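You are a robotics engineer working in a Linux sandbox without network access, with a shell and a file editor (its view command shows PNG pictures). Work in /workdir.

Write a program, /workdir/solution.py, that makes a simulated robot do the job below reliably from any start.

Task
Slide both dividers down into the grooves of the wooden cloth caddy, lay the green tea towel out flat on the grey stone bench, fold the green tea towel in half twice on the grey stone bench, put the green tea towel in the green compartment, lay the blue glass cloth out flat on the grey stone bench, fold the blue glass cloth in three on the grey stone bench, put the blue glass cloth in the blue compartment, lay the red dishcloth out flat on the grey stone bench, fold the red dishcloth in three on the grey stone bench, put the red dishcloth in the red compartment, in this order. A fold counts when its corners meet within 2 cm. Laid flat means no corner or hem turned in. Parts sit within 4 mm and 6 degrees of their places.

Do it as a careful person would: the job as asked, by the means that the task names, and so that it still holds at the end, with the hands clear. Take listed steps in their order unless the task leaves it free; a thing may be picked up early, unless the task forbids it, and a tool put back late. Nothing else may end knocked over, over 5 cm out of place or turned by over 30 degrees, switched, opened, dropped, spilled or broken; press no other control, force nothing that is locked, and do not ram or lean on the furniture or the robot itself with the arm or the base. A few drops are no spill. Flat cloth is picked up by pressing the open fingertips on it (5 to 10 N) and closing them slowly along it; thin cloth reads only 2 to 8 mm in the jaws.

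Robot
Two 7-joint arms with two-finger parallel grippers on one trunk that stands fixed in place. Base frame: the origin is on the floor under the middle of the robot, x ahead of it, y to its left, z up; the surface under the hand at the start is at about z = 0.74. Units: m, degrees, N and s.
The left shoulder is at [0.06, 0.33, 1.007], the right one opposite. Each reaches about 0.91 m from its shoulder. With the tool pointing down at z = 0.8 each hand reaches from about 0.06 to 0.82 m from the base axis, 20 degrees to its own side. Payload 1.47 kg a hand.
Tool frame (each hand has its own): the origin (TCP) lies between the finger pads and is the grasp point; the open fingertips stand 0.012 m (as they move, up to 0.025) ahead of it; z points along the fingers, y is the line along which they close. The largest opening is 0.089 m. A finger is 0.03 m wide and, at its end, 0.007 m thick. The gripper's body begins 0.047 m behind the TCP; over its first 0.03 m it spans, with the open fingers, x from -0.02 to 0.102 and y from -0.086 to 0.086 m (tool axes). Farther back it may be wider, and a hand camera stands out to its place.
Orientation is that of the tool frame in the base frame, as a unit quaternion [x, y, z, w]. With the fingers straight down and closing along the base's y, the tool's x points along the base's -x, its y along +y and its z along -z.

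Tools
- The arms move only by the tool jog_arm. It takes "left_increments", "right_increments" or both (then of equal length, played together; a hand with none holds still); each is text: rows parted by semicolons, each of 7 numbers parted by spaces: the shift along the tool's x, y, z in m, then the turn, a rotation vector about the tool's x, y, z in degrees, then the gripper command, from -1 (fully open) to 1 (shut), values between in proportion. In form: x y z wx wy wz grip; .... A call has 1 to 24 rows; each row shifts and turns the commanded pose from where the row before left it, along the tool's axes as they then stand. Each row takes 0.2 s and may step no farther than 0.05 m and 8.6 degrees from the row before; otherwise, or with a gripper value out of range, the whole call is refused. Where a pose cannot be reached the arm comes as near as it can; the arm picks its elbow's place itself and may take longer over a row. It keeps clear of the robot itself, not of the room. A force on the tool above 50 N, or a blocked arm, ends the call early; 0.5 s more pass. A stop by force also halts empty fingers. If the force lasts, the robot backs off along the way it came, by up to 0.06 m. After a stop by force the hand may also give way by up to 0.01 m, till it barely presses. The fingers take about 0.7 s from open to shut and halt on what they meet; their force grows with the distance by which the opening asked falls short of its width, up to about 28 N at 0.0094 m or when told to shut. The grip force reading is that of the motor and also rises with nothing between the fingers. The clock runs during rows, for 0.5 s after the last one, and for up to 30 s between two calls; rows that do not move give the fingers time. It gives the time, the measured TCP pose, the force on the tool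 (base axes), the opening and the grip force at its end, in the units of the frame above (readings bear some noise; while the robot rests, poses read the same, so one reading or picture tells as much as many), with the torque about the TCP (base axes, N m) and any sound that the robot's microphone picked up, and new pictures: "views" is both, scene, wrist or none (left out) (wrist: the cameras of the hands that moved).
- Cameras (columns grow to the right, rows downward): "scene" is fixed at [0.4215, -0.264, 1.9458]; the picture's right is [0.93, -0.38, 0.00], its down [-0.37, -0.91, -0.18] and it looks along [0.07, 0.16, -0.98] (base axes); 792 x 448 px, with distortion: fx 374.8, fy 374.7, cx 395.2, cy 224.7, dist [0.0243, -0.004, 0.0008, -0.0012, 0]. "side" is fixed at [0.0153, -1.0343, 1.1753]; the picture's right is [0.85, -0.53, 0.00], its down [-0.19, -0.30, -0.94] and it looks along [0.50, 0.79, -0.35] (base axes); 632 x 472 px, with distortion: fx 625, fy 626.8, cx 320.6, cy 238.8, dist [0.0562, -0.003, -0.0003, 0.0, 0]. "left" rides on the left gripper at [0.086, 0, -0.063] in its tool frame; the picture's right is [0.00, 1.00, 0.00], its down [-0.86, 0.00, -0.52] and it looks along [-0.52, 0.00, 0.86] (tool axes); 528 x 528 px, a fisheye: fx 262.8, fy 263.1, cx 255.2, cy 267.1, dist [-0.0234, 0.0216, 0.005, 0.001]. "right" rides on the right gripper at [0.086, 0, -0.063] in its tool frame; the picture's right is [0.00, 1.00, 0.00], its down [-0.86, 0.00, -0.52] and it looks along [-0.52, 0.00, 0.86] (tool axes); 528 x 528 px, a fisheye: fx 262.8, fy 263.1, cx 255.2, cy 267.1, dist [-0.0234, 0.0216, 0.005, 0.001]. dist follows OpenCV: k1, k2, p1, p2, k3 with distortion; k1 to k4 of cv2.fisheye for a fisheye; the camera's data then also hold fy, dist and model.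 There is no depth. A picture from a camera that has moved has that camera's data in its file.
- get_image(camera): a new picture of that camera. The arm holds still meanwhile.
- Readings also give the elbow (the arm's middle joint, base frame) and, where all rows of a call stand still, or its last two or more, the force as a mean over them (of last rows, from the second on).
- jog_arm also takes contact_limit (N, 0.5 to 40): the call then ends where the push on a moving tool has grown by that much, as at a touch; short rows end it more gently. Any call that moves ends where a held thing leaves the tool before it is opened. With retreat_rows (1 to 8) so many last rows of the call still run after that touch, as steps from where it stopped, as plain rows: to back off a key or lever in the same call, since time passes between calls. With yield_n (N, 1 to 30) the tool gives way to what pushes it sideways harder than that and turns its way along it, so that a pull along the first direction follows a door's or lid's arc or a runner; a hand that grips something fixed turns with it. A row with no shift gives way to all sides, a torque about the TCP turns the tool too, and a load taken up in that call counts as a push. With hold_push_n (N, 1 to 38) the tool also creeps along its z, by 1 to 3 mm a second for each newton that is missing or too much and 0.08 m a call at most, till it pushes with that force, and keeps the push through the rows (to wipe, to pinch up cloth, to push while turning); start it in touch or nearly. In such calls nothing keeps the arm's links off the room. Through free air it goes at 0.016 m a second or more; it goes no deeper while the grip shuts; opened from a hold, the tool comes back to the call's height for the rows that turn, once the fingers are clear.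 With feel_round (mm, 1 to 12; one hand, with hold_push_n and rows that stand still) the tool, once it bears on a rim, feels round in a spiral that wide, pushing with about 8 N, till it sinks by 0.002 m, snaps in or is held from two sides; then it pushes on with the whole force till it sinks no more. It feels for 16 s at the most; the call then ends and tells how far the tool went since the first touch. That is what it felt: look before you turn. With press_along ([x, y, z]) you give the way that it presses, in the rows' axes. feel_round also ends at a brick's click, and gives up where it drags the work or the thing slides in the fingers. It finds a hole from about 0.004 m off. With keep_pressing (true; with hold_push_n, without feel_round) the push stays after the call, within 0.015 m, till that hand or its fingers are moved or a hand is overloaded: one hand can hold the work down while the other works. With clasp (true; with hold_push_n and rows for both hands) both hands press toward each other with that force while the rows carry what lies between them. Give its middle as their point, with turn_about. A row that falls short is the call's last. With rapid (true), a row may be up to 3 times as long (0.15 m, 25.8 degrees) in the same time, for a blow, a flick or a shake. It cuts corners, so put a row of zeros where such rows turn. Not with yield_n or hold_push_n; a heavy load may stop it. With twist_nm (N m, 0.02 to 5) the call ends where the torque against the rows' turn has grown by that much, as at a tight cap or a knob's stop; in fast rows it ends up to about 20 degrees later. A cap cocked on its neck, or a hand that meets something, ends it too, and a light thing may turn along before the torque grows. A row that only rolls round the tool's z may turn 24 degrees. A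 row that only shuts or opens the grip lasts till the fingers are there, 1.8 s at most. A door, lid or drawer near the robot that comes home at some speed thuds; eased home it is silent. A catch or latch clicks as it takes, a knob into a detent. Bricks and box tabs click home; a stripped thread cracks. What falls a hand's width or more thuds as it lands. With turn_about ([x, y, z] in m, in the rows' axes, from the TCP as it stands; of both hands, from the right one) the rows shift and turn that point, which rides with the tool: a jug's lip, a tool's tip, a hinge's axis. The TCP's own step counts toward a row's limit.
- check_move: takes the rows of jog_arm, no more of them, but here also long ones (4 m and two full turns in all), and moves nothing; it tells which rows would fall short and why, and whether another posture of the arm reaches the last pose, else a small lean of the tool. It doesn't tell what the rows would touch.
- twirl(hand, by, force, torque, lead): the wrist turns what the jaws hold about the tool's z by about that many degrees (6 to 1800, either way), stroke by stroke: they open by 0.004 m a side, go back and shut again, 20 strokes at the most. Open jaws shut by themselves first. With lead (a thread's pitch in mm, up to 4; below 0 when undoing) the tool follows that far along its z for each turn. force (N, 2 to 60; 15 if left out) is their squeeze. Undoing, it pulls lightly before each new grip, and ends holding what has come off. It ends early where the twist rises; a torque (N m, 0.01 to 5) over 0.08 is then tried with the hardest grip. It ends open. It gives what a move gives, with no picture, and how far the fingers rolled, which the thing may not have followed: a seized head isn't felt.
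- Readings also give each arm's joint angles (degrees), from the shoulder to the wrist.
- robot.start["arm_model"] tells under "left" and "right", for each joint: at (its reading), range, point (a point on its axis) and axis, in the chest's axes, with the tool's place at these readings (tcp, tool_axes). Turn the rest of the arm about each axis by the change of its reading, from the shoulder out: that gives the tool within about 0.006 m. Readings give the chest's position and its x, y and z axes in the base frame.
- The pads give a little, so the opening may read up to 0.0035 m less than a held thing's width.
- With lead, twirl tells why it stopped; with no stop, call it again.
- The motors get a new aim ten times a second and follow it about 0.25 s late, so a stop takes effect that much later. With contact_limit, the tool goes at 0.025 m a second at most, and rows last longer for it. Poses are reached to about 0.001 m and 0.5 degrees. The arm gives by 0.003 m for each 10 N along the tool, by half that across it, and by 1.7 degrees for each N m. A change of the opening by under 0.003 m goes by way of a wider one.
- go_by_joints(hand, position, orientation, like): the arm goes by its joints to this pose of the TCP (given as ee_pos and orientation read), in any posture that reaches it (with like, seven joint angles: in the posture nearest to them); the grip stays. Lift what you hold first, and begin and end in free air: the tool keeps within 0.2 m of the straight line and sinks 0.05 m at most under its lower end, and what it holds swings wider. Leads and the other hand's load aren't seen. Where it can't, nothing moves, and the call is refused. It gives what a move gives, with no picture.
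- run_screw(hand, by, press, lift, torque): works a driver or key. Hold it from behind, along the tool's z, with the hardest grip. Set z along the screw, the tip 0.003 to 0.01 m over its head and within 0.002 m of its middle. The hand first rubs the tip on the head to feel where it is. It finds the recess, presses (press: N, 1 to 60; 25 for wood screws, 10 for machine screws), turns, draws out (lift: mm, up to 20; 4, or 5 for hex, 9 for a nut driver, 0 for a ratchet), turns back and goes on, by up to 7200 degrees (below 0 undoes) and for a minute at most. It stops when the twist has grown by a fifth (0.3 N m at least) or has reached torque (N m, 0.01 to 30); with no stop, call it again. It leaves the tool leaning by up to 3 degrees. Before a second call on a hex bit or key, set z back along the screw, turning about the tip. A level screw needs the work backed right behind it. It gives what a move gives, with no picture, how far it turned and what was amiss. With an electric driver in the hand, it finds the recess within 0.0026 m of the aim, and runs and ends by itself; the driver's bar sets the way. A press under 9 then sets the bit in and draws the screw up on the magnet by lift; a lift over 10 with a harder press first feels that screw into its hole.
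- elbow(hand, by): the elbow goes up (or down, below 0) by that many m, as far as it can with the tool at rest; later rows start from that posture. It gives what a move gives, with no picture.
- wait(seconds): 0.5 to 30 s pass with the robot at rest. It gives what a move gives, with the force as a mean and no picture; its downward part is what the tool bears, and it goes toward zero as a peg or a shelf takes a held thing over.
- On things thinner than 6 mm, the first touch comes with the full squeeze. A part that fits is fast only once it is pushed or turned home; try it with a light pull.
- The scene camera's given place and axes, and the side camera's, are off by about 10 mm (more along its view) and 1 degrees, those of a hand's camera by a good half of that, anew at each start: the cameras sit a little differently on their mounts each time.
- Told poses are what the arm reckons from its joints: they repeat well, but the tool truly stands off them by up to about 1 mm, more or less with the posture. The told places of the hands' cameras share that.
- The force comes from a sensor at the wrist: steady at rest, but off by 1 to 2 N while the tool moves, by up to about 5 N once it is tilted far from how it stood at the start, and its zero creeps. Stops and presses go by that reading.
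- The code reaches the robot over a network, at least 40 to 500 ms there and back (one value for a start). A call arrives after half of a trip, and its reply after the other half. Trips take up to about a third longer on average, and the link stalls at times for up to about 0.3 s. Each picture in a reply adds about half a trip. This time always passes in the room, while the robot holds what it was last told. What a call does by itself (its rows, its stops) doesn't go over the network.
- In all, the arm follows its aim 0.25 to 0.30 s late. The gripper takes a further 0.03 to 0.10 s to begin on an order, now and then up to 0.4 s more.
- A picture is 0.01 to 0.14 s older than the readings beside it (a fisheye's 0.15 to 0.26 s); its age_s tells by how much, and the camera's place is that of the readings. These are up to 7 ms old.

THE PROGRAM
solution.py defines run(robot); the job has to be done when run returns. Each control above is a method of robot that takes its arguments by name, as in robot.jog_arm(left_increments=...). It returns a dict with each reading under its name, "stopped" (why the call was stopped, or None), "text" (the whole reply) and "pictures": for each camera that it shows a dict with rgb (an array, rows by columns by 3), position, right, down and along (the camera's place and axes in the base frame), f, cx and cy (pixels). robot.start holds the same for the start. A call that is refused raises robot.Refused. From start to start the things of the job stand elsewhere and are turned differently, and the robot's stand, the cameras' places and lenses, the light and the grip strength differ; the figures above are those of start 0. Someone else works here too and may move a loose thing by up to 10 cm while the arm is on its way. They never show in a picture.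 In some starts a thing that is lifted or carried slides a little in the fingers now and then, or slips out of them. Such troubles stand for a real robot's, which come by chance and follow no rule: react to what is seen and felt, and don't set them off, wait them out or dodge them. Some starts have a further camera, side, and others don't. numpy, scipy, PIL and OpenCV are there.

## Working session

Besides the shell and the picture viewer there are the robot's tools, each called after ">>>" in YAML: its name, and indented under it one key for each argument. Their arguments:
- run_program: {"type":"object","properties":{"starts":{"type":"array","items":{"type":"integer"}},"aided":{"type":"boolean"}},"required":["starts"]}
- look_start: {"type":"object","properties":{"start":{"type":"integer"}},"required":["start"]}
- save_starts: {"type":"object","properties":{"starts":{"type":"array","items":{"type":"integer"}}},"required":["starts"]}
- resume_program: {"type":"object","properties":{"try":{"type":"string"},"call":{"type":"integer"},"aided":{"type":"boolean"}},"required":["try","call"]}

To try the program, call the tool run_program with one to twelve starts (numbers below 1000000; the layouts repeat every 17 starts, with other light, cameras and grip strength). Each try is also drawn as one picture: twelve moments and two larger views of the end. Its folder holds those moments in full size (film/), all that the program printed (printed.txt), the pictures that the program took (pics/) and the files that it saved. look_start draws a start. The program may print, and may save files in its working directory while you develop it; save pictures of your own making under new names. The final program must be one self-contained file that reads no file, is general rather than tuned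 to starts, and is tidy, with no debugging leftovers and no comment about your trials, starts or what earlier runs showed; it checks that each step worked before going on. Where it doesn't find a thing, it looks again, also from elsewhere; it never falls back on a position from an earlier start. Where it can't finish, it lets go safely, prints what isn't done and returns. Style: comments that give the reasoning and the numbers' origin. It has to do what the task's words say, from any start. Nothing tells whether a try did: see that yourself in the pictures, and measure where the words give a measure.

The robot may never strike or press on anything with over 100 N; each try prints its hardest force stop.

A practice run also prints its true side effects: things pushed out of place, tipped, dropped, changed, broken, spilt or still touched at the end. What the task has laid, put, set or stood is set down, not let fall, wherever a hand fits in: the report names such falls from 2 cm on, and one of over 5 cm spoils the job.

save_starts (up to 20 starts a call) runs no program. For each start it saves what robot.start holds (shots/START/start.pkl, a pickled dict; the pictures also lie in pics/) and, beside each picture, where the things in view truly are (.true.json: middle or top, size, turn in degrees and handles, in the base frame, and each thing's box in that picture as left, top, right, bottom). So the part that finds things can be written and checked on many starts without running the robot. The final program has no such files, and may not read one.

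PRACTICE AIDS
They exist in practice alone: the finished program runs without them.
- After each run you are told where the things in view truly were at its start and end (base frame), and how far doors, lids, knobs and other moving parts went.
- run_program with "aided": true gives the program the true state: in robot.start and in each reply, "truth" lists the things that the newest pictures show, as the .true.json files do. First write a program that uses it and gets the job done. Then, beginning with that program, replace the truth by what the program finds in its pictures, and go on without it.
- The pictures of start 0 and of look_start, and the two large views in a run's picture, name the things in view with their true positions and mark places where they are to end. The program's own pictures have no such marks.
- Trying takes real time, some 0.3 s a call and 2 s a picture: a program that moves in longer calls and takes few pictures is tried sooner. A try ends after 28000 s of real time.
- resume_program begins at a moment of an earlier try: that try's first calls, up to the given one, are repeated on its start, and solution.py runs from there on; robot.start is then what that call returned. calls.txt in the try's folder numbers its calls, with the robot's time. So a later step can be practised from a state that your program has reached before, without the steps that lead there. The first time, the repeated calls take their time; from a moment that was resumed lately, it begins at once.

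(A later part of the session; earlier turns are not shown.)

```bash
cd /workdir/dev; cat src/g_hands.py; cat xlib.py; cat x7.py
```

```text
# ---------------------------------------------------------------- handling cloth

class Hold:
    """Where to pinch: the spot, the bearing of the ridge that the jaws raise, and their opening."""

    def __init__(self, xy, ridge, gap=0.04, leeway=22):
        self.xy, self.ridge, self.gap, self.leeway = np.array(xy, float), ridge, gap, leeway


def corner_hold(tip, leeway=22):
    """A ridge along the bisector can be smoothed out again, whereas one across it leaves a dog's ear."""
    return Hold(tip.xy - 0.024 * heading(tip.outward), tip.outward, leeway=leeway)


def aloft(xy, height, yaw):
    """Shut fingertips at this height over the bench."""
    return tip_pose(at(xy, BENCH_Z + height), yaw)


class Hands(Workplace):
    """The moves with which cloth is looked at, picked up and put down."""

    PRESS = 8.0

    def __init__(self, robot):
        super().__init__(robot)
        self.gathered = {}  # how much cloth each hand's last pinch drew together

    def lane_right(self):
        """The lane is the free bench that both hands reach: from this y, beside the caddy, to the wall."""
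        return float(self.caddy.to_base(CADDY_HALF * [[1, 1], [-1, 1], [-1, -1], [1, -1]])[:, 1].max())

    def lane_middle(self, width):
        """The best y for the middle of something this wide: as near to the robot's middle as there is room."""
        least, most = self.lane_right() + 0.05 + width / 2, self.left_wall - 0.07 - width / 2
        return max(least, 0.03) if least < most else (least + most) / 2

    def travel(self, goals, *then):
        """Bring empty hands to their goals by the first way that has room."""
        now = {h: self.pose(h) for h in goals}

        def raised(poses, apart):
            out = {}
            for h, pose in poses.items():
                p = [min(pose.p[0], self.back - 0.13), min(pose.p[1] + SIDE[h] * apart, self.left_wall - 0.13), max(pose.p[2], 0.9)]
                out[h] = self.within_reach(h, pose.but(p=p, lean=(0, 0)))
            return out

        ways = [[], [raised(goals, 0.06)], [raised(now, 0.06), raised(goals, 0.06)], [raised(now, 0.2), raised(goals, 0.2)],
                [raised(now, 0.35), raised(goals, 0.35)]]
        for way in ways[:-1]:
            try:
                return self.move(*self.eased(self.track([*way, goals], 0.22))[1:-1], goals, *then)
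            except NoRoom:
                pass
        return self.move(*ways[-1], goals, *then)

    def straighten(self):
        for hand in HANDS:
            pose = self.pose(hand)
            if norm(self.body(hand, pose)[0][-1] - self.read[hand + "_elbow"]) > 0.035:
                self.swing(hand, pose)

    def aside(self, hand, xy):
        """Where a hand waits while the other one works at xy."""
        if hand == "right":
            return Pose([0.42, min(xy[1] - 0.42, -0.25), 0.98], 170, gap=0.04)
        if xy[1] < self.left_wall - 0.42:
            return Pose([0.44, self.left_wall - 0.13, 1.03], 265, gap=0.04)
        return Pose([0.36, self.left_wall - 0.13, 1.3], 255, gap=0.04)

    def look_down(self, xy, height=0.31):
        """A view of the bench around xy from the left hand, with the right one drawn aside."""
        xy = np.minimum(xy, [self.front + 0.3, self.left_wall - 0.1])
        self.travel({"left": self.viewpoint("left", xy, height, 270), "right": self.aside("right", xy)})
        self.straighten()
        return self.look("left")

    def pinch_poses(self, hand, hold):
        """(cost, pose) of the ways in which a hand can take a hold, best first. The hand may only
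        pitch about the closing line, since both fingertips have to bear on the bench."""
        options = []
        for twist in (t for t in (0, 22, -22, 45, -45, 68, -68, 90) if abs(t) <= hold.leeway):
            for yaw in self.yaws(hand, hold.xy, hold.ridge + twist, slack=17):
                for pitch in (0, -10, 10, -20, 20, -30, -40):
                    # A pitched fingertip touches with the edge on the wrist's side.
                    edge = 0.011 * np.sign(pitch)
                    tip = at(hold.xy + edge * heading(yaw), BENCH_Z + edge * np.sin(np.radians(pitch)))
                    pose = tip_pose(tip, yaw, pitch * heading(yaw), hold.gap)
                    if self.reaches(hand, pose.shifted(UP * 0.06)) and self.fits(hand, pose):
                        cost = (twist / 40) ** 2 + abs(pitch) / 12 + (abs(yaw - self.middle_yaw(hand, hold.xy)) / 170) ** 3
                        options.append((cost, pose))
        return sorted(options, key=lambda option: option[0])

    def fits(self, hand, pose):
        """Whether a hand on the bench keeps off the walls and the caddy."""
        centres, radii = self.body(hand, pose)
        room = np.r_[self.from_caddy(centres[:2]), self.room_around(centres[2:])]
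        return (room - radii).min() > 0.004

    def pinch(self, poses, still=None, over=0.06):
        """Press the open fingertips on the cloth and close them slowly."""
        self.travel({h: p.shifted(UP * over) for h, p in poses.items()}, {h: p.shifted(UP * 0.025) for h, p in poses.items()},
                    {h: p.shifted(UP * 0.012) for h, p in poses.items()}, {h: p.shifted(UP * 0.006) for h, p in poses.items()})
        todo = dict(poses)
        for _ in range(3):
            self.press({h: [p.gap] * 4 for h, p in todo.items()}, self.PRESS)
            # Rubbing on the bench can halt the fingers, and they then squeeze only 9.4 mm farther.
            # So the order to shut comes when they are all but there.
            self.press({h: [*np.linspace(p.gap, 0.0035, 20), 0.0035, 0] for h, p in todo.items()}, self.PRESS, still)
            DEV.log("PINCH", {h: (round(p.gap, 3), self.gap(h), self.read[h + "_finger_force"]) for h, p in todo.items()})  #DEV
            slack = [h for h in todo if self.holds(h) and self.read[h + "_finger_force"] < 15]
            if slack:
                self.press({h: [self.gap(h) + 0.002, 0] for h in slack}, 3)
                DEV.log("SLACK", {h: (self.gap(h), self.read[h + "_finger_force"]) for h in slack})  #DEV
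            self.gathered.update({h: p.gap for h, p in todo.items()})
            todo = {h: tip_pose(p.tip, p.yaw, p.lean, p.gap + 0.008) for h, p in todo.items() if not self.holds(h)}
            if not todo:
                return
            self.move({h: p.shifted(UP * 0.008).but(gap=0) for h, p in todo.items()})
            self.set_gap({h: p.gap for h, p in todo.items()})
        raise Trouble("the fingers did not catch the cloth")

    def press(self, gaps, newtons, still=None):
        """Bear on the bench while the fingers go through these openings. The hands move along so that
        the cloth stays still on one side of them: toward the other hand, or in the plan direction still."""
        rows = {}
        for hand in gaps:
            pose = self.pose(hand)
            side = at(unit(self.pose(OTHER[hand]).tip[:2] - pose.tip[:2]) * (len(gaps) - 1) if still is None else still, 0)
            drift = -0.5 * abs(pose.axes[:, 1] @ side) * pose.axes.T @ side
            rows[hand] = [(drift * change, np.zeros(3), gap) for gap, change in zip(gaps[hand], np.diff([pose.gap, *gaps[hand]]))]
            rows[hand][-1] = (np.zeros(3), *rows[hand][-1][1:])  # a row without a shift waits for the fingers
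        if newtons is None: return self.play(rows)  #DEV
        self.play(rows, hold_push_n=newtons)

    def check_hold(self, hands):
        if not all(self.holds(h) for h in hands):
            raise Trouble("the cloth has left the fingers")

    def let_go(self, hands, gap=0.04):
        self.set_gap({h: gap for h in hands})
        self.back_off(hands)

    def smooth_off(self, hands, still=None):
        """Undo a pinch: the cloth keeps its creases unless the fingers rub them out as they open."""
        self.press({h: [0] * 4 + [*np.linspace(0, self.gathered[h] + 0.016, 9)] for h in hands}, 4, still)
        self.back_off(hands)

    def back_off(self, hands):
        self.carry({h: self.pose(h).shifted(UP * 0.07) for h in hands}, speed=0.15)

    def trail(self, poses_at, length, start, end):
        """Lay down what hangs by this length over start, drawing it to end.

        The way down is flattest where the foot lands, so that the foot is dragged out and not run over.
        """
        along = unit(end - start)
        way = [(start + 0.02 * along, length), (start + 0.11 * along, length - 0.045), (end - 0.04 * along, 0.02), (end, 0.004)]
        self.carry(*(poses_at(xy, height) for xy, height in way), speed=0.18)

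    def put_down(self):
        """After a mishap: set down whatever is in the fingers, well inside the bench's edges."""
        for hand in HANDS:
            if self.asked_gap[hand] == 0 and not self.holds(hand):
                self.set_gap({hand: 0.04})
        now = {h: self.pose(h) for h in HANDS if self.holds(h)}
        if not now:
            return
        tips = np.array([pose.tip for pose in now.values()])
        if tips[:, 2].max() > BENCH_Z + 0.02:
            inward = np.maximum([self.front + 0.16, self.lane_right() + 0.06] - tips[:, :2].min(axis=0), 0)
            self.carry({h: p.shifted(at(inward, 0)) for h, p in now.items()},
                       {h: aloft(p.tip[:2] + inward, 0.01, p.yaw) for h, p in now.items()}, speed=0.15)
        self.smooth_off(now)
def truth(c): return np.array(DEV.cloth(c.colour)["own_corners"])
def mm(a): return np.round(np.array(a)*1000).astype(int).tolist()
def begin(robot):
    w=DEV.work=Hands(robot); w.survey(); DEV.flip=0
    v=w.look_down(np.array([w.front+0.25,w.lane_middle(0.3)]))
    colour=max(CLOTH_SIZE,key=lambda k:getattr(find_cloth(v,k,w),"area",0)); DEV.focus=colour
    c=Cloth(w,colour); c.place=find_cloth(v,colour,w).centre; c.pitch=0.032 if colour=="green" else 0.0267
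    return w,c
def oblique(w,xy,name,size=0.17):
    w.travel({"left":w.within_reach("left",Pose(at(np.minimum(xy+[0.0,0.17],[1,w.left_wall-0.13]),0.84),270,gap=FULL_GAP)),"right":w.aside("right",xy)}); v=w.look("left")
    t=at(xy,0.75); z=unit(t-v.position); x=unit(np.cross(z,UP)); y=np.cross(z,x); g=np.linspace(-size,size,400)
    DEV.img("obl"+name,1.25*v.sample(t+g[100:350,None,None]*y+g[None,:,None]*x))
def report(c,name,go,obl=True):
    o=c.see(); C=truth(c); q=Quad(o); ax=np.array([go,across(go)]); mid=q.corners.mean(axis=0)
    rel=sorted(mm(np.column_stack([(C[:,:2]-mid)@ax.T,C[:,2]-.741])),key=lambda r:(r[1]>0,r[0]))
    DEV.log("RESULT",name,rel,"len",mm(q.lengths),"mid",mm(mid),"top",mm(DEV.cloth(c.colour)["top_z"]-.74),DEV.cloth(c.colour)["lies_open"]); DEV.draw(o,"_"+name,q)
    if obl: oblique(c.work,mid,name)
    return o,q
def strokes(c,plan,length=0.075,newtons=4):
    "plan: {hand:(anchor,direction)}"
    w=c.work; holds={h:Hold(a+d*length/2,bearing(d)+90,length,0) for h,(a,d) in plan.items()}
    if len(plan)==2: end=c.pair_plan(holds)[1]
    else:
        (h,hold),=holds.items(); end={h:w.pinch_poses(h,hold)[0][1]}; w.travel({OTHER[h]:w.aside(OTHER[h],hold.xy)})
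    way=lambda f:{h:tip_pose(p.tip-at((1-f)*length/2*plan[h][1],0),p.yaw,p.lean,f*length) for h,p in end.items()}
    b=way(0); w.travel({h:p.shifted(UP*0.06) for h,p in b.items()},{h:p.shifted(UP*0.012) for h,p in b.items()})
    w.press({h:[0]*5 for h in b},newtons); off={h:w.pose(h).p-b[h].p for h in b}
    w.move(*({h:p.shifted(off[h]) for h,p in way(f).items()} for f in [*np.linspace(0,1,11)[1:],1]),hold_push_n=newtons); w.back_off(list(b))
def flip_fold(c,R,L,f,V="G",th1=20,th2=50,yaw=0,top=0.85,less=0.0,inset=0.0,endz=0.012):
    w=c.work; along=unit(L-R); go=across(along)*np.sign(across(along)@(c.place-R)); P={"right":(R,along),"left":(L,-along)}; p=c.pitch
    def hold(corner,inward):
        b=unit(go+inward)
        return {"B":Hold(corner+0.8*p*b,bearing(b),1.4*p,0),"G":Hold(corner+inset*go+p*inward,bearing(go),1.5*p,0),"D":Hold(corner+0.7*p*b,bearing(b)+90,1.3*p,0),
                "H":Hold(corner+p*go+0.5*p*inward,bearing(along),1.5*p,0)}[V]
    holds={h:hold(*P[h]) for h in P}
    poses=c.pair_plan(holds,lambda h,q:abs(q.lean@go-th1)/4)[1]; w.pinch(poses); now={h:w.pose(h) for h in P}; way=[]
    for a in np.linspace(0,np.pi,11)[1:]:
        k=a/np.pi; step={}
        for h,q in now.items():
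            r=f-(holds[h].xy-P[h][0])@go
            step[h]=tip_pose(at(q.tip[:2]+go*((r-less/2)*(1-np.cos(a))-k*(q.tip[:2]-holds[h].xy)@go),BENCH_Z+0.003+k*endz+top*r*np.sin(a)),q.yaw-k*yaw*SIDE[h]*np.sign(go[0]),q.lean*(1-min(1,1.5*k))-go*th2*min(1,1.5*k))
        way.append(step)
    w.carry(*way,speed=0.12); DEV.log("END",[(now[h].lean.round(),w.pose(h).lean.round()) for h in P]); DEV.img("held",w.picture("left")["rgb"][100:450,60:470]*1.25)
    w.set_gap({h:0.025 for h in P}); w.carry({h:w.pose(h).shifted(at(0.03*go,0.012)) for h in P},{h:w.pose(h).shifted(at(0.03*go,0.08)) for h in P},speed=0.12)
    return go
def drape(c,tips,depth,f,crease,d,hang=0.045,drag=0.04,pull=0.01,lean=0,gap=0.04,inset=0.024,pic=True):
    "tips {hand:Tip}; crease: xy of the crease's middle; d: final pull direction"
    w=c.work; line=across(d)*np.sign(across(d)[1]); turn=wrap(bearing(line)-bearing(tips["left"].xy-tips["right"].xy))
    plan=c.pair_plan({h:Hold(t.xy-inset*heading(t.outward),t.outward,gap,0) for h,t in tips.items()},lambda h,p:max(abs(p.yaw+turn-w.middle_yaw(h,crease+SIDE[h]*0.1*line))-140,0)/12)
    poses=plan[1]; w.pinch(poses); now={h:w.pose(h) for h in HANDS}; held=np.array([now[h].tip[:2] for h in HANDS]); span=norm(held[0]-held[1])
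    def both(centre,height,part=1.0,tilt=0.0):
        half=heading(bearing(line)-turn*(1-part))*span/2
        return {h:tip_pose(at(centre+SIDE[h]*half,BENCH_Z+height),poses[h].yaw+part*turn,turned([0,0,part*turn])[:2,:2]@poses[h].lean+tilt*lean*d) for h in HANDS}
    Lh=depth-hang; b=depth-f; e=0.025; s0=crease+d*(e+f+drag); origin=held.mean(axis=0)
    w.carry(*(both(origin+k*(s0-origin),(depth+0.0)*min(1,0.25+1.2*k),k,k) for k in np.linspace(0.1,1,6))); w.check_hold(HANDS)
    if pic: w.picture("scene"); C=truth(c); DEV.log("HANG",mm(np.column_stack([(C[:,:2]-s0)@d,(C[:,:2]-s0)@line,C[:,2]-.74-depth])),"F",[w.force(h).round(1).tolist() for h in HANDS],"lean",[w.pose(h).lean.round().tolist() for h in HANDS],mm(span))
    way=[both(s0,Lh+0.015,1,1),both(s0-d*(drag+0.02),Lh-0.02,1,1),both(crease+d*e,Lh-f,1,1)]
    for a in np.linspace(0,np.pi/2,6)[1:]: way.append(both(crease+d*(e+(b-0.017+pull-e)*np.sin(a)**1.3),0.005+(Lh-f-0.005)*max(np.cos(a),0)**1.3,1,1-a/(np.pi/2)))
    w.carry(*way,speed=0.1); w.smooth_off(HANDS); c.place=crease+d*b/2
def stow(c,q,gap,goal=None):
    w=c.work; k=int(q.lengths.argmax()); centre=q.corners.mean(axis=0); axis=bearing(q.sides[k]-q.sides[k-2])
    pose=w.pinch_poses("right",Hold(centre,axis,gap,0))[0][1]
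    w.travel({"left":w.aside("left",centre)}); w.pinch({"right":pose}); w.carry({"right":aloft(centre,0.15,pose.yaw)},speed=0.1); DEV.img("carried",w.picture("right")["rgb"][150:500,30:500]*1.25)
    DEV.log("CARRIED",mm(truth(c)-w.pose("right").tip))
    goal=w.caddy.to_base([0,COMPARTMENTS[c.colour][0]]); yaw=pose.yaw+wrap(w.caddy.yaw-pose.yaw,180)
    w.carry({"right":aloft(goal,0.15,yaw)},{"right":aloft(goal,0.016,yaw)},speed=0.12); w.smooth_off(["right"])
    w.go("right",w.viewpoint("right",goal,0.2,yaw)); v=w.look("right"); g=Grid(goal-0.17,goal+0.17,0.75,0.001); DEV.img("stowed",1.25*v.sample(g.points))
    DEV.log("STOWED",mm(np.column_stack([w.caddy.to_own(truth(c))-[0,COMPARTMENTS[c.colour][0]],truth(c)[:,2]-.745])))
def lay_off(w,hands,go):
    w.move({h:w.pose(h).but(gap=0.02).shifted(UP*0.006) for h in hands}); w.set_gap({h:0.02 for h in hands})
    w.carry({h:w.pose(h).shifted(at(0.03*go,0.012)) for h in hands},{h:w.pose(h).shifted(at(0.03*go,0.08)) for h in hands},speed=0.12)
def crease_fold(c,R,L,go,f,gap=0.05,inset=0.018,lean=35,more=0.0,top=1.0):
    w=c.work; al=unit(L-R); poses=c.pair_plan({"right":Hold(R+inset*al,bearing(al),gap,0),"left":Hold(L-inset*al,bearing(al),gap,0)})[1]
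    w.pinch(poses,go); now={h:w.pose(h) for h in HANDS}; r=f-gap/2; way=[]
    for k in np.linspace(0,1,11)[1:]:
        a=k*np.pi; way.append({h:tip_pose(at(q.tip[:2]+go*(r+more/2)*(1-np.cos(a)),BENCH_Z+0.003+k*0.009+top*r*np.sin(a)),q.yaw,q.lean-go*lean*k) for h,q in now.items()})
    w.carry(*way,speed=0.1); DEV.log("END",[(round(now[h].yaw),now[h].lean.round(),w.pose(h).lean.round()) for h in HANDS]); DEV.img("held",w.picture("left")["rgb"][100:450,60:470]*1.25)
    lay_off(w,HANDS,go); c.place=(R+L)/2+go*f*1.5
def stow_end(c,q,gap=0.05,inset=0.04):
    w=c.work; k=int(q.lengths.argmax()); centre=q.corners.mean(axis=0); out=unit(q.sides[k]-q.sides[k-2]); out=-out*np.sign(out@[0.5,1]); length=(q.lengths[k]+q.lengths[k-2])/2
    spot=centre+out*(length/2-inset); pose=w.pinch_poses("right",Hold(spot,bearing(out)+90,gap,0))[0][1]
    w.travel({"left":w.aside("left",centre)}); w.pinch({"right":pose},-out); hang=length-inset-gap/2; tip=w.pose("right").tip[:2]
    w.carry(*({"right":aloft(tip-out*hang*0.7*(1-np.cos(a)),0.003+(hang+0.02)*np.sin(a),pose.yaw)} for a in np.linspace(0,np.pi/2,6)[1:]),speed=0.12)
    goal=w.caddy.to_base([0,COMPARTMENTS[c.colour][0]]); turn=wrap(w.caddy.yaw-bearing(out),180); yaw=pose.yaw+turn; d=heading(bearing(out)+turn)
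    s=goal-d*0.122; e=goal+d*(hang-length/2+0.008)
    w.carry({"right":aloft(w.pose("right").tip,hang+0.08,pose.yaw)},{"right":aloft(s,hang+0.08,yaw)},speed=0.12); w.picture("scene"); C=truth(c)-w.pose("right").tip
    DEV.log("CARRIED",mm(hang),mm(np.column_stack([C[:,:2]@d,C[:,:2]@across(d),C[:,2]])))
    w.travel({"left":w.within_reach("left",Pose(at(s+[-0.05,0.22],0.9),280,gap=FULL_GAP))}); DEV.img("carried",w.picture("left")["rgb"][:330,60:470]*1.25); w.travel({"left":w.aside("left",s)})
    w.carry({"right":aloft(s,hang+0.015,yaw)},*({"right":aloft(s+(e-s)*np.sin(a)**1.3,0.014+(hang-0.009)*max(np.cos(a),0)**1.3,yaw)} for a in np.linspace(0,np.pi/2,9)[1:]),speed=0.1); w.smooth_off(["right"],-d)
    w.go("right",w.viewpoint("right",goal,0.2,yaw)); v=w.look("right"); g=Grid(goal-[0.1,0.17],goal+[0.1,0.17],0.75,0.001); DEV.img("stowed",1.25*v.sample(g.points))
    DEV.log("STOWED",mm(np.column_stack([w.caddy.to_own(truth(c))-[0,COMPARTMENTS[c.colour][0]],truth(c)[:,2]-.745])))
def extent(c,hand,go,ahead=0.035):
    "how far the cloth reaches from the shut fingers, along go and against it"
    w=c.work; v=w.look(hand); p=w.pose(hand); s=np.arange(-0.22,0.22,0.001); t=np.arange(ahead-0.01,ahead+0.012,0.001)
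    pts=at(p.tip[:2]+s[:,None,None]*go+t[None,:,None]*heading(p.yaw),BENCH_Z+0.002); on=np.flatnonzero((tint(v.sample(pts),c.colour)>0.16).mean(axis=1)>0.4)
    return s[on.max()],-s[on.min()]
def z_fold(c,R,L,go,gap=0.045,inset=0.018,top=0.5,want=0.08):
    w=c.work; al=unit(L-R); poses=c.pair_plan({"right":Hold(R+inset*al,bearing(al),gap,0),"left":Hold(L-inset*al,bearing(al),gap,0)},lambda h,p:5*(heading(p.yaw)@al*SIDE[h]>0))[1]
    w.pinch(poses,go); now={h:w.pose(h) for h in HANDS}; ex={h:extent(c,h,go) for h in HANDS}; DEV.log("END extent",[mm(ex[h]) for h in HANDS]); way=[]
    for k in np.linspace(0,1,11)[1:]:
        a=k*np.pi; way.append({h:tip_pose(at(q.tip[:2]+go*(sum(ex[h])-want)*(1-np.cos(a))/2,BENCH_Z+0.003+k*0.009+top*0.115*np.sin(a)),q.yaw,q.lean) for h,q in now.items()})
    w.carry(*way,speed=0.1); lay_off(w,HANDS,go); c.place=(R+L)/2+go*0.12
def axis_of(q):
    k=int(q.lengths.argmax()); out=unit(q.sides[k]-q.sides[k-2]); return q.corners.mean(axis=0),-out*np.sign(out@[0.5,1]),(q.lengths[k]+q.lengths[k-2])/2,(q.lengths[k-1]+q.lengths[k-3])/2
def iron(c,q,n=7,newtons=15):
    w=c.work; centre,out,length,width=axis_of(q); w.travel({"left":w.aside("left",centre)})
    for i,t in enumerate(np.linspace(-1,1,n)*(length/2-0.018)):
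        p=w.pinch_poses("right",Hold(centre+t*out,bearing(out),width-0.022,0))[0][1] if i==0 else p.shifted(at(out*(length-0.036)/(n-1),0))
        if i==0: w.travel({"right":p.shifted(UP*0.06)})
        w.go("right",p.shifted(UP*0.025),p.shifted(UP*0.008)); w.press({"right":[p.gap]*5},newtons); w.go("right",p.shifted(UP*0.025))
    w.back_off(["right"])
def hop(c,q,gap=0.045,inset=0.04,along=False,goal=None):
    w=c.work; centre,out,length,width=axis_of(q)
    spot=centre+out*(length/2-inset); pose=w.pinch_poses("right",Hold(spot,bearing(out)+90*(not along),gap,0))[0][1]
    w.travel({"left":w.aside("left",centre)}); w.pinch({"right":pose},-out); hang=length-inset-(0.03 if along else gap/2); tip=w.pose("right").tip[:2]
    w.carry(*({"right":aloft(tip-out*hang*0.7*(1-np.cos(a)),0.003+(hang+0.02)*np.sin(a),pose.yaw)} for a in np.linspace(0,np.pi/2,6)[1:]),speed=0.12)
    goal=centre if goal is None else goal; yaw=pose.yaw; d=out; s=goal-d*0.122; e=goal+d*(length/2-inset-0.015*(not along))
    w.carry({"right":aloft(w.pose("right").tip,hang+0.08,pose.yaw)},{"right":aloft(s,hang+0.08,yaw)},speed=0.12); w.picture("scene"); C=truth(c)-w.pose("right").tip
    DEV.log("CARRIED",mm(hang),mm(np.column_stack([C[:,:2]@d,C[:,:2]@across(d),C[:,2]])))
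    w.carry({"right":aloft(s,hang+0.015,yaw)},*({"right":aloft(s+(e-s)*np.sin(a)**1.3,0.009+(hang-0.009)*max(np.cos(a),0)**1.3,yaw)} for a in np.linspace(0,np.pi/2,9)[1:]),speed=0.1); w.smooth_off(["right"],-d); c.place=goal
def quick(robot,caddy,bench,mounts):
    w=DEV.work=Hands(robot); w.caddy=Frame(*caddy); w.front,w.back,w.left_wall=bench; w.mount.update({k:np.array(v) for k,v in mounts.items()}); return w
def trial(c,xy,ridge,gap,newtons,rows,still,hold=True,hand="right"):
    w=c.work; p=w.pinch_poses(hand,Hold(xy,ridge,gap,0))[0][1]
    w.travel({hand:p.shifted(UP*0.06)},{hand:p.shifted(UP*0.025)},{hand:p.shifted(UP*0.01)}); w.press({hand:[gap]*6},newtons); z0=w.pose(hand).tip[2]; F0=w.force(hand)[2]
    w.press({hand:[*np.linspace(gap,0.0035,rows),0.0035,0]},newtons if hold else None,still); g=w.gap(hand); f=w.read[hand+"_finger_force"]; F1=w.force(hand)[2]; z1=w.pose(hand).tip[2]
    if f<15: w.press({hand:[g+0.002,0]},3)
    DEV.log("PINCH",dict(ridge=round(ridge),gap=gap,N=newtons,rows=rows,drift=norm(still),hold=hold),"gap",g,w.gap(hand),"F",F0,F1,"z",round(z0*1000-740,1),round(z1*1000-740,1))
    DEV.img("pinch",w.picture(hand)["rgb"][200:430,110:410]*1.25); w.gathered[hand]=gap-0.016; w.smooth_off([hand],still)
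def crease_plan(c,a,b,gap=0.045,inset=0.018,target=(90,)):
    w=c.work; plans=[]
    for R,L in ((a,b),(b,a)):
        al=unit(L-R); beta=90+wrap(bearing(al)-90)
        if abs(beta-90)>120: continue
        turn=min(target,key=lambda t:abs(t-beta))-beta
        plan=c.pair_plan({"right":Hold(R+inset*al,bearing(al),gap,0),"left":Hold(L-inset*al,bearing(al),gap,0)},lambda h,p:max(abs(p.yaw+turn-w.middle_yaw(h,p.p))-140,0)/6)
        if plan: plans.append((plan[0],plan[1],turn))
    return min(plans,key=lambda p:p[0])[1:]
def half_fold(c,a,b,half,target,middle,toward):
    w=c.work; poses,turn=crease_plan(c,a,b,target=target); w.pinch(poses); now={h:w.pose(h) for h in HANDS}; held=np.array([now[h].tip[:2] for h in HANDS]); line=held[0]-held[1]
    DEV.log("END extent",[mm(extent(c,h,across(unit(line)),0.035 if heading(now[h].yaw)@line*SIDE[h]<0 else 0.0)) for h in HANDS],round(bearing(line)),round(turn))
    def both(centre,height,part=1.0):
        T=turned([0,0,part*turn])[:2,:2]
        return {h:tip_pose(at(centre+SIDE[h]*T@line/2,BENCH_Z+height),now[h].yaw+part*turn,T@now[h].lean) for h in HANDS}
    d=heading(bearing(line)+turn+90); d*=np.sign(d@toward); hang=half-0.015; origin=held.mean(axis=0); s=middle-d*(half/2+0.04); e=middle+d*(half/2-0.015)
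    w.carry(both(origin,hang+0.02,0),*(both(origin+k*(s-origin),hang+0.03,k) for k in np.linspace(0.2,1,5)),speed=0.12); w.picture("scene"); C=truth(c)-(w.pose("right").tip+w.pose("left").tip)/2
    DEV.log("CARRIED",mm(hang),mm(np.column_stack([C[:,:2]@d,C[:,:2]@across(d),C[:,2]])))
    w.carry(both(s,hang+0.012),*(both(s+(e-s)*np.sin(a)**1.3,0.008+(hang+0.004)*max(np.cos(a),0)**1.3) for a in np.linspace(0,np.pi/2,9)[1:]),speed=0.1); lay_off(w,HANDS,d); c.place=middle; return d
def main(robot):
    w,c=begin(robot); go=heading(0); y=w.lane_middle(0.27); goal=np.array([w.front+0.25,y])
    o,q=report(c,"first",go,False)
    if c.colour=="green":
        NR,FR,FL,NL=q.corners; d=half_fold(c,(NR+NL)/2,(FR+FL)/2,0.192,(20,160),goal,heading(-90)); o,q=report(c,"half",d)
        k=int(q.lengths.argmax()); mids=q.corners+q.sides/2; d=half_fold(c,mids[k],mids[k-2],0.133,(90,),goal,heading(180)); o,q=report(c,"quarter",d)
    for k in range(3):
        along=(c.colour=="red")!=(k==2); hop(c,q,along=along,inset=0.02 if along else 0.04,gap=0.05 if along else 0.045,goal=goal); o,q=report(c,"along" if along else "across",go)
```

```bash
cd /workdir/dev; cat src/h_cloth.py; cat src/d_outline.py
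```

```text
# ---------------------------------------------------------------- laying a cloth flat

class Cloth:
    def __init__(self, work, colour):
        self.work, self.colour = work, colour
        self.long, self.short = CLOTH_SIZE[colour]
        self.diagonal = float(np.hypot(self.long, self.short))
        self.place = np.array([work.front + 0.28, 0.27])

    def see(self):
        w = self.work
        for height in (0.31, 0.34, 0.38):
            outline = find_cloth(w.look_down(self.place, height), self.colour, w)
            if outline is None:
                raise Trouble("the cloth was not found")
            self.place = (outline.rim.min(axis=0) + outline.rim.max(axis=0)) / 2
            if outline.whole:
                break
        return outline

    def lies_open(self, quad):
        """Whether all four hems are out: straight, and as far apart as the cloth is wide and long."""
        sizes = np.sort([quad.lengths[::2], quad.lengths[1::2]], axis=0)
        return quad.waviness < 0.009 and np.abs(sizes - [[self.short], [self.long]]).max() < 0.02

    def lies_ready(self, quad):
        """Whether it lies with a long hem facing the robot, and where both hands can work on it."""
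        w = self.work
        low, high = quad.corners.min(axis=0), quad.corners.max(axis=0)
        return (abs(quad.lengths[1] - self.long) < 0.04 and abs(bearing(quad.sides[0])) < 15 and low[0] > max(w.front + 0.015, 0.29)
                and high[0] < 0.42 + self.short and low[1] > w.lane_right() + 0.015
                and (low[1] + high[1]) / 2 < w.lane_middle(self.long) + 0.035)

    def lay_flat(self):
        best, stalls = 0.0, 0
        for _ in range(12):
            outline = self.see()
            quad, fill = Quad(outline), outline.area / (self.long * self.short)
            stalls, best = (0, fill) if fill > best + 0.05 else (stalls + 1, max(best, fill))
            is_open, ears = self.lies_open(quad), np.flatnonzero(quad.missing > 0.007)
            DEV.state(self, outline, quad, fill, stalls)  #DEV
            try:
                if is_open and self.lies_ready(quad) and not len(ears):
                    return quad
                if is_open and len(ears) and stalls % 2 == 0:
                    for ear in ears:
                        self.stroke_out(quad.tips[ear])
                elif is_open and not len(ears):
                    self.lay_by_two(outline, quad.tips, False, squaring=True) or self.lay_by_one(outline.tips)
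                elif stalls > 3 or not self.lay_by_two(outline, outline.tips, stalls == 2, sideways=stalls % 2 == 1):
                    self.lay_by_one(outline.tips)
                    best = 0.0
            except Trouble as trouble:
                DEV.log("TROUBLE", trouble)  #DEV
                self.work.put_down()
        raise Trouble("it would not lie flat")

    def stroke_out(self, tip):
        """Turn out a dog's ear: one finger holds the cloth down while the other slides off over the corner."""
        w = self.work
        outward = heading(tip.outward)
        hold = Hold(tip.xy - 0.015 * outward, tip.outward + 90, 0.06)
        options = [(cost + w.stretch(hand, pose), hand, pose) for hand in HANDS for cost, pose in w.pinch_poses(hand, hold)[:1]]
        if not options:
            return
        _, hand, end = min(options, key=lambda option: option[0])
        DEV.log("STROKE", hand, tip.xy)  #DEV
        begin = tip_pose(end.tip - at(0.03 * outward, 0), end.yaw, end.lean)
        w.travel({hand: begin.shifted(UP * 0.05), OTHER[hand]: w.aside(OTHER[hand], tip.xy)}, {hand: begin.shifted(UP * 0.006)})
        w.press({hand: [0] * 4}, 4)
        w.go(hand, end.shifted(w.pose(hand).p - begin.p), speed=0.03, hold_push_n=4)
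        w.back_off([hand])

    def take_tip(self, hand, tips):
        """Pinch the likeliest corner that this hand reaches; gives the corner's bearing less the hand's yaw."""
        w = self.work
        options = [(0.12 * cost - tip.trust, pose, tip) for tip in tips
                   if tip.xy[0] > w.front + 0.012 and corner_hold(tip).xy[0] > w.front + 0.025
                   for cost, pose in w.pinch_poses(hand, corner_hold(tip, 45))[:1]]
        if not options:
            return None
        _, pose, tip = min(options, key=lambda option: option[0])
        DEV.log("ONE", hand, tip.xy, round(tip.trust, 2))  #DEV
        w.travel({OTHER[hand]: w.aside(OTHER[hand], tip.xy)})
        w.pinch({hand: pose})
        return tip.outward - pose.yaw

    def lay_by_one(self, tips):
        """Hung from any point and drawn across the lane, a cloth trails one of its own corners."""
        w = self.work
        offset = self.take_tip("left", tips)
        if offset is None:
            raise Trouble("no edge of the cloth is within reach")
        length, y = self.diagonal - 0.045, w.lane_middle(0.2)
        start = np.array([w.front + 0.09, y])
        end = np.array([w.back - 0.08, min(y + 0.7 * length, w.left_wall - 0.13)])
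        end = start + unit(end - start) * min(norm(end - start), length + 0.12)
        here = w.pose("left")
        yaw = min(w.yaws("left", (start + end) / 2, bearing(end - start) - offset + 180 * DEV.flip, 360, -6), key=lambda y: abs(y - here.yaw))
        w.carry({"left": aloft(here.tip[:2] + 0.15 * (start - here.tip[:2]), 0.6 * length, here.yaw + 0.4 * (yaw - here.yaw))},
                {"left": aloft(start, length + 0.04, yaw)})
        w.check_hold(["left"])
        self.place = (start + end) / 2
        w.trail(lambda xy, height: {"left": aloft(xy, height, yaw)}, length, start, end)
        w.let_go(["left"]) if DEV.flip else w.smooth_off(["left"])

    def pair_plan(self, holds, extra_cost=lambda hand, pose: 0.0):
        """(cost, poses) of the cheapest way to take {hand: Hold} with room between the hands, or None."""
        w = self.work
        options = {h: sorted(((c + extra_cost(h, p), p) for c, p in w.pinch_poses(h, holds[h])), key=lambda x: x[0])[:20] for h in HANDS}
        pairs = sorted(((a + b, {"left": p, "right": q}) for a, p in options["left"] for b, q in options["right"]), key=lambda x: x[0])
        return next(((cost, poses) for cost, poses in pairs[:120] 
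                     if all(w.clearance({h: p.shifted(UP * z) for h, p in poses.items()}) > 0.004 for z in (0, 0.06))), None)

    def lay_by_two(self, outline, tips, turn_over, sideways=False, squaring=False):
        """Hang the cloth between both hands, draw it taut and lay it down. Tells whether two tips lent themselves to it."""
        w = self.work
        tips = [t for t in tips if t.xy[0] > w.front + 0.008 and corner_hold(t).xy[0] > w.front + 0.022]
        pairs = []
        for left in tips:
            for right in tips:
                line = left.xy - right.xy
                if 0.11 < norm(line) < self.diagonal - 0.05 and abs(wrap(bearing(line) - 90)) < 115:
                    behind = np.mean((outline.inside - right.xy) @ across(unit(line)) < 0)
                    # Best are two own corners with all the cloth on one side of their line.
                    merit = (left.trust + right.trust - 2 * min(behind, 1 - behind) + norm(line) / self.long * (5 if squaring else 0.6)
                             + (0.5 if squaring else 0.15) * behind + sideways * 0.7 * abs(unit(line)[0]))
                    pairs.append((merit, {"left": left, "right": right}, 1.0 if behind > 0.5 else -1.0))
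        plans = []
        for merit, pair, body in sorted(pairs, key=lambda p: -p[0])[:8]:
            turn = wrap(90 - bearing(pair["left"].xy - pair["right"].xy))
            # In the air each corner shall point as it will on the bench.
            turns = {h: turn + np.clip(wrap(bearing([-body, SIDE[h]]) - pair[h].outward - turn), -50, 50) for h in HANDS}
            plan = self.pair_plan({h: corner_hold(pair[h]) for h in HANDS}, lambda h, pose: max(
                abs(pose.yaw + turns[h] - w.middle_yaw(h, [0.45, w.lane_middle(self.long) + SIDE[h] * self.long / 2])) - 140, 0) / 12)
            if plan:
                plans.append((merit - 0.08 * plan[0], plan[1], turns, turn, body, pair))
        if not plans or max(p[0] for p in plans) < 0.9:
            return False
        merit, poses, turns, turn, body, pair = max(plans, key=lambda p: p[0])
        DEV.log("TWO", round(merit, 2), [(t.xy, round(t.trust, 2)) for t in pair.values()], "turn", round(turn), "body", body, "over", turn_over)  #DEV
        w.pinch(poses)
        held = np.array([w.pose(h).tip[:2] for h in HANDS])
        span = norm(held[0] - held[1]) - 0.004

        def both(centre, height, part=1.0):
            half = heading(90 - turn * (1 - part)) * span / 2
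            return {h: aloft(centre + SIDE[h] * half, height, poses[h].yaw + part * turns[h]) for h in HANDS}

        def run(length):
            near = np.clip(w.back - 0.23 - length, w.front + 0.06, max(w.front + 0.06, 0.34))
            ends = np.array([[min(near + length + 0.16, w.back - 0.07), 0], [near, 0]]) + [0, w.lane_middle(self.long)]
            return ends if (body > 0) != turn_over else ends[::-1]

        # A corner leaves the jaws level, so the cloth hangs 45 mm less than it is long.
        length = self.short - 0.045
        origin, start = held.mean(axis=0), run(length)[0]
        w.carry(*(both(origin + part * (start - origin), (length + 0.045) * min(1, 0.25 + 1.2 * part), part)
                  for part in np.linspace(0.1, 1, 6)))
        w.check_hold(HANDS)
        span = max(self.long + 0.01, span + 0.02)
        w.carry(both(start, length + 0.045), contact_limit=3)
        span = norm(w.pose("left").tip - w.pose("right").tip) - 0.008
        DEV.log("SPAN", round(span + 0.008, 3))  #DEV
        if span < self.long - 0.09 or min(t.trust for t in pair.values()) < 0.5:
            length = self.long - 0.03
        start, end = run(length)
        w.carry(both(start, length + 0.045))
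        self.place = (start + 2 * end) / 3
        w.trail(both, length, start, end)
        w.let_go(HANDS) if turn_over else w.smooth_off(HANDS)
        return True

    def park(self, y):
        """Clear the lane: put the cloth on the free bench beyond the tray, with one corner trailing."""
        w = self.work
        for _ in range(4):
            tips = self.see().tips
            if self.take_tip("right", tips) is not None:
                break
            self.lay_by_one(tips)
        else:
            raise Trouble("the right hand does not reach it")
        self.ferry(np.array([w.front + 0.27, y]), np.array([w.front + 0.11, y]), 150)

    def ferry(self, start, end, yaw):
        """Take the cloth that the right hand has pinched over the caddy, and trail it from start to end."""
        w = self.work
        here, length = w.pose("right"), self.diagonal - 0.045
        # Straight up first, so that it drags no neighbour along.
        lifted = here.tip[:2] + 0.05 * unit(w.shoulder["right"][:2] - here.tip[:2])
        lifted[0] = max(lifted[0], w.front + 0.12)
        w.carry({"right": aloft(lifted, length + 0.02, (here.yaw + yaw) / 2)})
        w.check_hold(["right"])
        w.carry(*({"right": aloft(xy, length + 0.09, yaw)} for xy in (lifted + 0.1 * (start - lifted), start)))
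        self.place = (start + end) / 2
        w.trail(lambda xy, height: {"right": aloft(xy, height, yaw)}, length, start, end)
        w.let_go(["right"])
        w.rise("right", 0.95)
# ---------------------------------------------------------------- seeing cloth

CLOTH_SIZE = {"green": (0.385, 0.26), "blue": (0.24, 0.24), "red": (0.24, 0.24)}


class Tip:
    """A convex corner of a silhouette. outward is the bearing of its bisector, out of the cloth, and
    trust the chance that it is one of the cloth's own corners and not the end of a crease."""

    def __init__(self, xy, outward, angle=90.0, trust=1.0):
        self.xy, self.outward, self.angle, self.trust = np.array(xy, float), outward, angle, trust


def fit_line(points):
    """A point on the best line through the points, and its direction from the first to the last."""
    middle = points.mean(axis=0)
    direction = np.linalg.svd(points - middle, full_matrices=False)[2][0]
    return middle, direction * np.sign(direction @ (points[-1] - points[0]))


def crossing(first, second):
    (p, a), (q, b) = first, second
    return p + a * np.linalg.lstsq(np.column_stack([a, -b]), q - p, rcond=None)[0][0]


class Outline:
    """A cloth's silhouette on the bench."""

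    def __init__(self, view, colour, rough, shown):
        self.view, self.colour = view, colour
        self.grid = grid = Grid(rough.min(axis=0) - 0.03, rough.max(axis=0) + 0.03, BENCH_Z + 0.003, 0.001)
        self.rgb = view.sample(grid.points)
        self.dye = tint(cv2.GaussianBlur(self.rgb, (0, 0), 1.0), colour) * shown(grid)
        dyed = (self.dye > 0.4 * np.median(self.dye[self.dye > 0.14])).astype(np.uint8)
        # Closing bridges the white lines of the pattern.
        closed = cv2.morphologyEx(cv2.medianBlur(dyed, 3), cv2.MORPH_CLOSE, grid.disc(0.009))
        border = max(cv2.findContours(closed, cv2.RETR_EXTERNAL, cv2.CHAIN_APPROX_NONE)[0], key=cv2.contourArea)
        self.mask = cv2.drawContours(np.zeros_like(closed), [border], 0, 1, -1)
        self.area = float(self.mask.sum()) * grid.cell ** 2
        self.inside = grid.xy[::4, ::4][self.mask[::4, ::4] > 0]
        self.centre = self.inside.mean(axis=0)
        self.whole = bool(view.sees(grid.points)[cv2.dilate(self.mask, grid.disc(0.008)) > 0].all())
        rim = ndimage.gaussian_filter1d(grid.low + border[:, 0, ::-1] * grid.cell, 1.5, axis=0, mode="wrap")
        if cv2.contourArea(rim.astype(np.float32), oriented=True) < 0:
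            rim = rim[::-1]
        way = np.r_[0, np.cumsum(np.linalg.norm(np.diff(rim, axis=0), axis=1))]
        self.rim = np.column_stack([np.interp(np.arange(0, way[-1], 0.001), way, c) for c in rim.T])  # anticlockwise, 1 mm apart
        self.slope = (np.gradient(self.dye, axis=0) + 1j * np.gradient(self.dye, axis=1)) * cv2.erode(self.mask, grid.disc(0.003))
        self.tips = self.find_tips()

    def along_weave(self, xy, direction):
        """Near 1 where the pattern at xy runs along or square to direction, as it does at a hem."""
        slope = self.slope[np.linalg.norm(self.grid.xy - xy, axis=-1) < 0.022] / complex(*direction)
        strength = np.abs(slope) ** 2
        return float((strength * np.cos(4 * np.angle(slope))).sum() / (strength.sum() + 0.03))

    def find_tips(self):
        rim = self.rim
        before, after = rim - np.roll(rim, 20, axis=0), np.roll(rim, -20, axis=0) - rim
        bend = np.degrees(np.arctan2(before[:, 0] * after[:, 1] - before[:, 1] * after[:, 0], (before * after).sum(axis=1)))
        tips = []
        for i in np.flatnonzero((bend == ndimage.maximum_filter1d(bend, 31, mode="wrap")) & (bend > 35)):
            edges = [fit_line(rim[(i + sign * np.arange(4, 28)) % len(rim)]) for sign in (-1, 1)]
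            apex = crossing(*edges)
            if norm(apex - rim[i]) > 0.008:
                apex = rim[i]
            (_, a), (_, b) = edges
            angle = np.degrees(np.arccos(np.clip(a @ b, -1, 1)))
            # A crease through a hem makes an angle above 90 degrees, with one edge askew to the weave,
            # and it lies nearer to the middle than the corner that it hides.
            odds = ((90 - angle) / 20 + 1.6 * sum(self.along_weave(p + 0.008 * d, d) for p, d in edges)
                    + 3.5 * (norm(apex - self.centre) / np.sqrt(self.area) - 0.9))
            tips.append(Tip(apex, bearing(-a - b), angle, 1 / (1 + np.exp(-odds))))
        return tips


class Quad:
    """The four straight sides that fit an outline best. Its corners go anticlockwise from the near right one."""

    def __init__(self, outline):
        rim = outline.rim
        corners = cv2.boxPoints(cv2.minAreaRect((rim * 1000).astype(np.float32))) / 1000
        corners = np.array(sorted(corners, key=lambda c: bearing(c - outline.centre)), float)
        for _ in range(2):
            ends = [np.linalg.norm(rim - c, axis=1).argmin() for c in corners]
            runs = [np.roll(rim, -a, axis=0)[:max((b - a) % len(rim), 10)] for a, b in zip(ends, np.roll(ends, -1))]
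            runs = [run[len(run) // 10:-len(run) // 10] for run in runs]
            lines = [fit_line(run) for run in runs]
            corners = np.array([crossing(lines[i - 1], lines[i]) for i in range(4)])
        self.corners = corners
        self.sides = np.roll(corners, -1, axis=0) - corners
        self.lengths = np.linalg.norm(self.sides, axis=1)
        self.waviness = max(np.abs((run - p) @ across(d)).max() for run, (p, d) in zip(runs, lines))
        self.missing = np.array([np.linalg.norm(rim - c, axis=1).min() for c in corners])  # of each corner's point
        self.tips = [Tip(corners[i], bearing(unit(self.sides[i - 1]) - unit(self.sides[i]))) for i in range(4)]


def find_cloth(view, colour, work):
    """The outline of a cloth on the bench, or None where too little of it shows."""
    def shown(grid):
        beside_caddy = (np.abs(work.caddy.to_own(grid.xy)) > CADDY_HALF).any(axis=-1)
        if work.tray:
            beside_caddy &= (np.abs(work.tray.to_own(grid.xy)) > TRAY_HALF + 0.015).any(axis=-1)
        return view.sees(grid.points) & beside_caddy & (grid.xy[..., 0] > work.front)

    grid = Grid((work.front, -1.25), (work.back + 0.03, work.left_wall + 0.03), BENCH_Z, 0.004)
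    near = np.linalg.norm(grid.xy - view.position[:2], axis=-1) < 1.3 * (view.position[2] - BENCH_Z)
    dyed = ((tint(view.sample(grid.points), colour) > 0.16) & shown(grid) & near).astype(np.uint8)
    blobs = cv2.morphologyEx(cv2.medianBlur(dyed, 3), cv2.MORPH_CLOSE, grid.disc(0.016))
    count, labels, stats, _ = cv2.connectedComponentsWithStats(blobs)
    if count < 2 or stats[1:, cv2.CC_STAT_AREA].max() * grid.cell ** 2 < 0.003:
        return None
    return Outline(view, colour, grid.xy[labels == 1 + stats[1:, cv2.CC_STAT_AREA].argmax()], shown)
```

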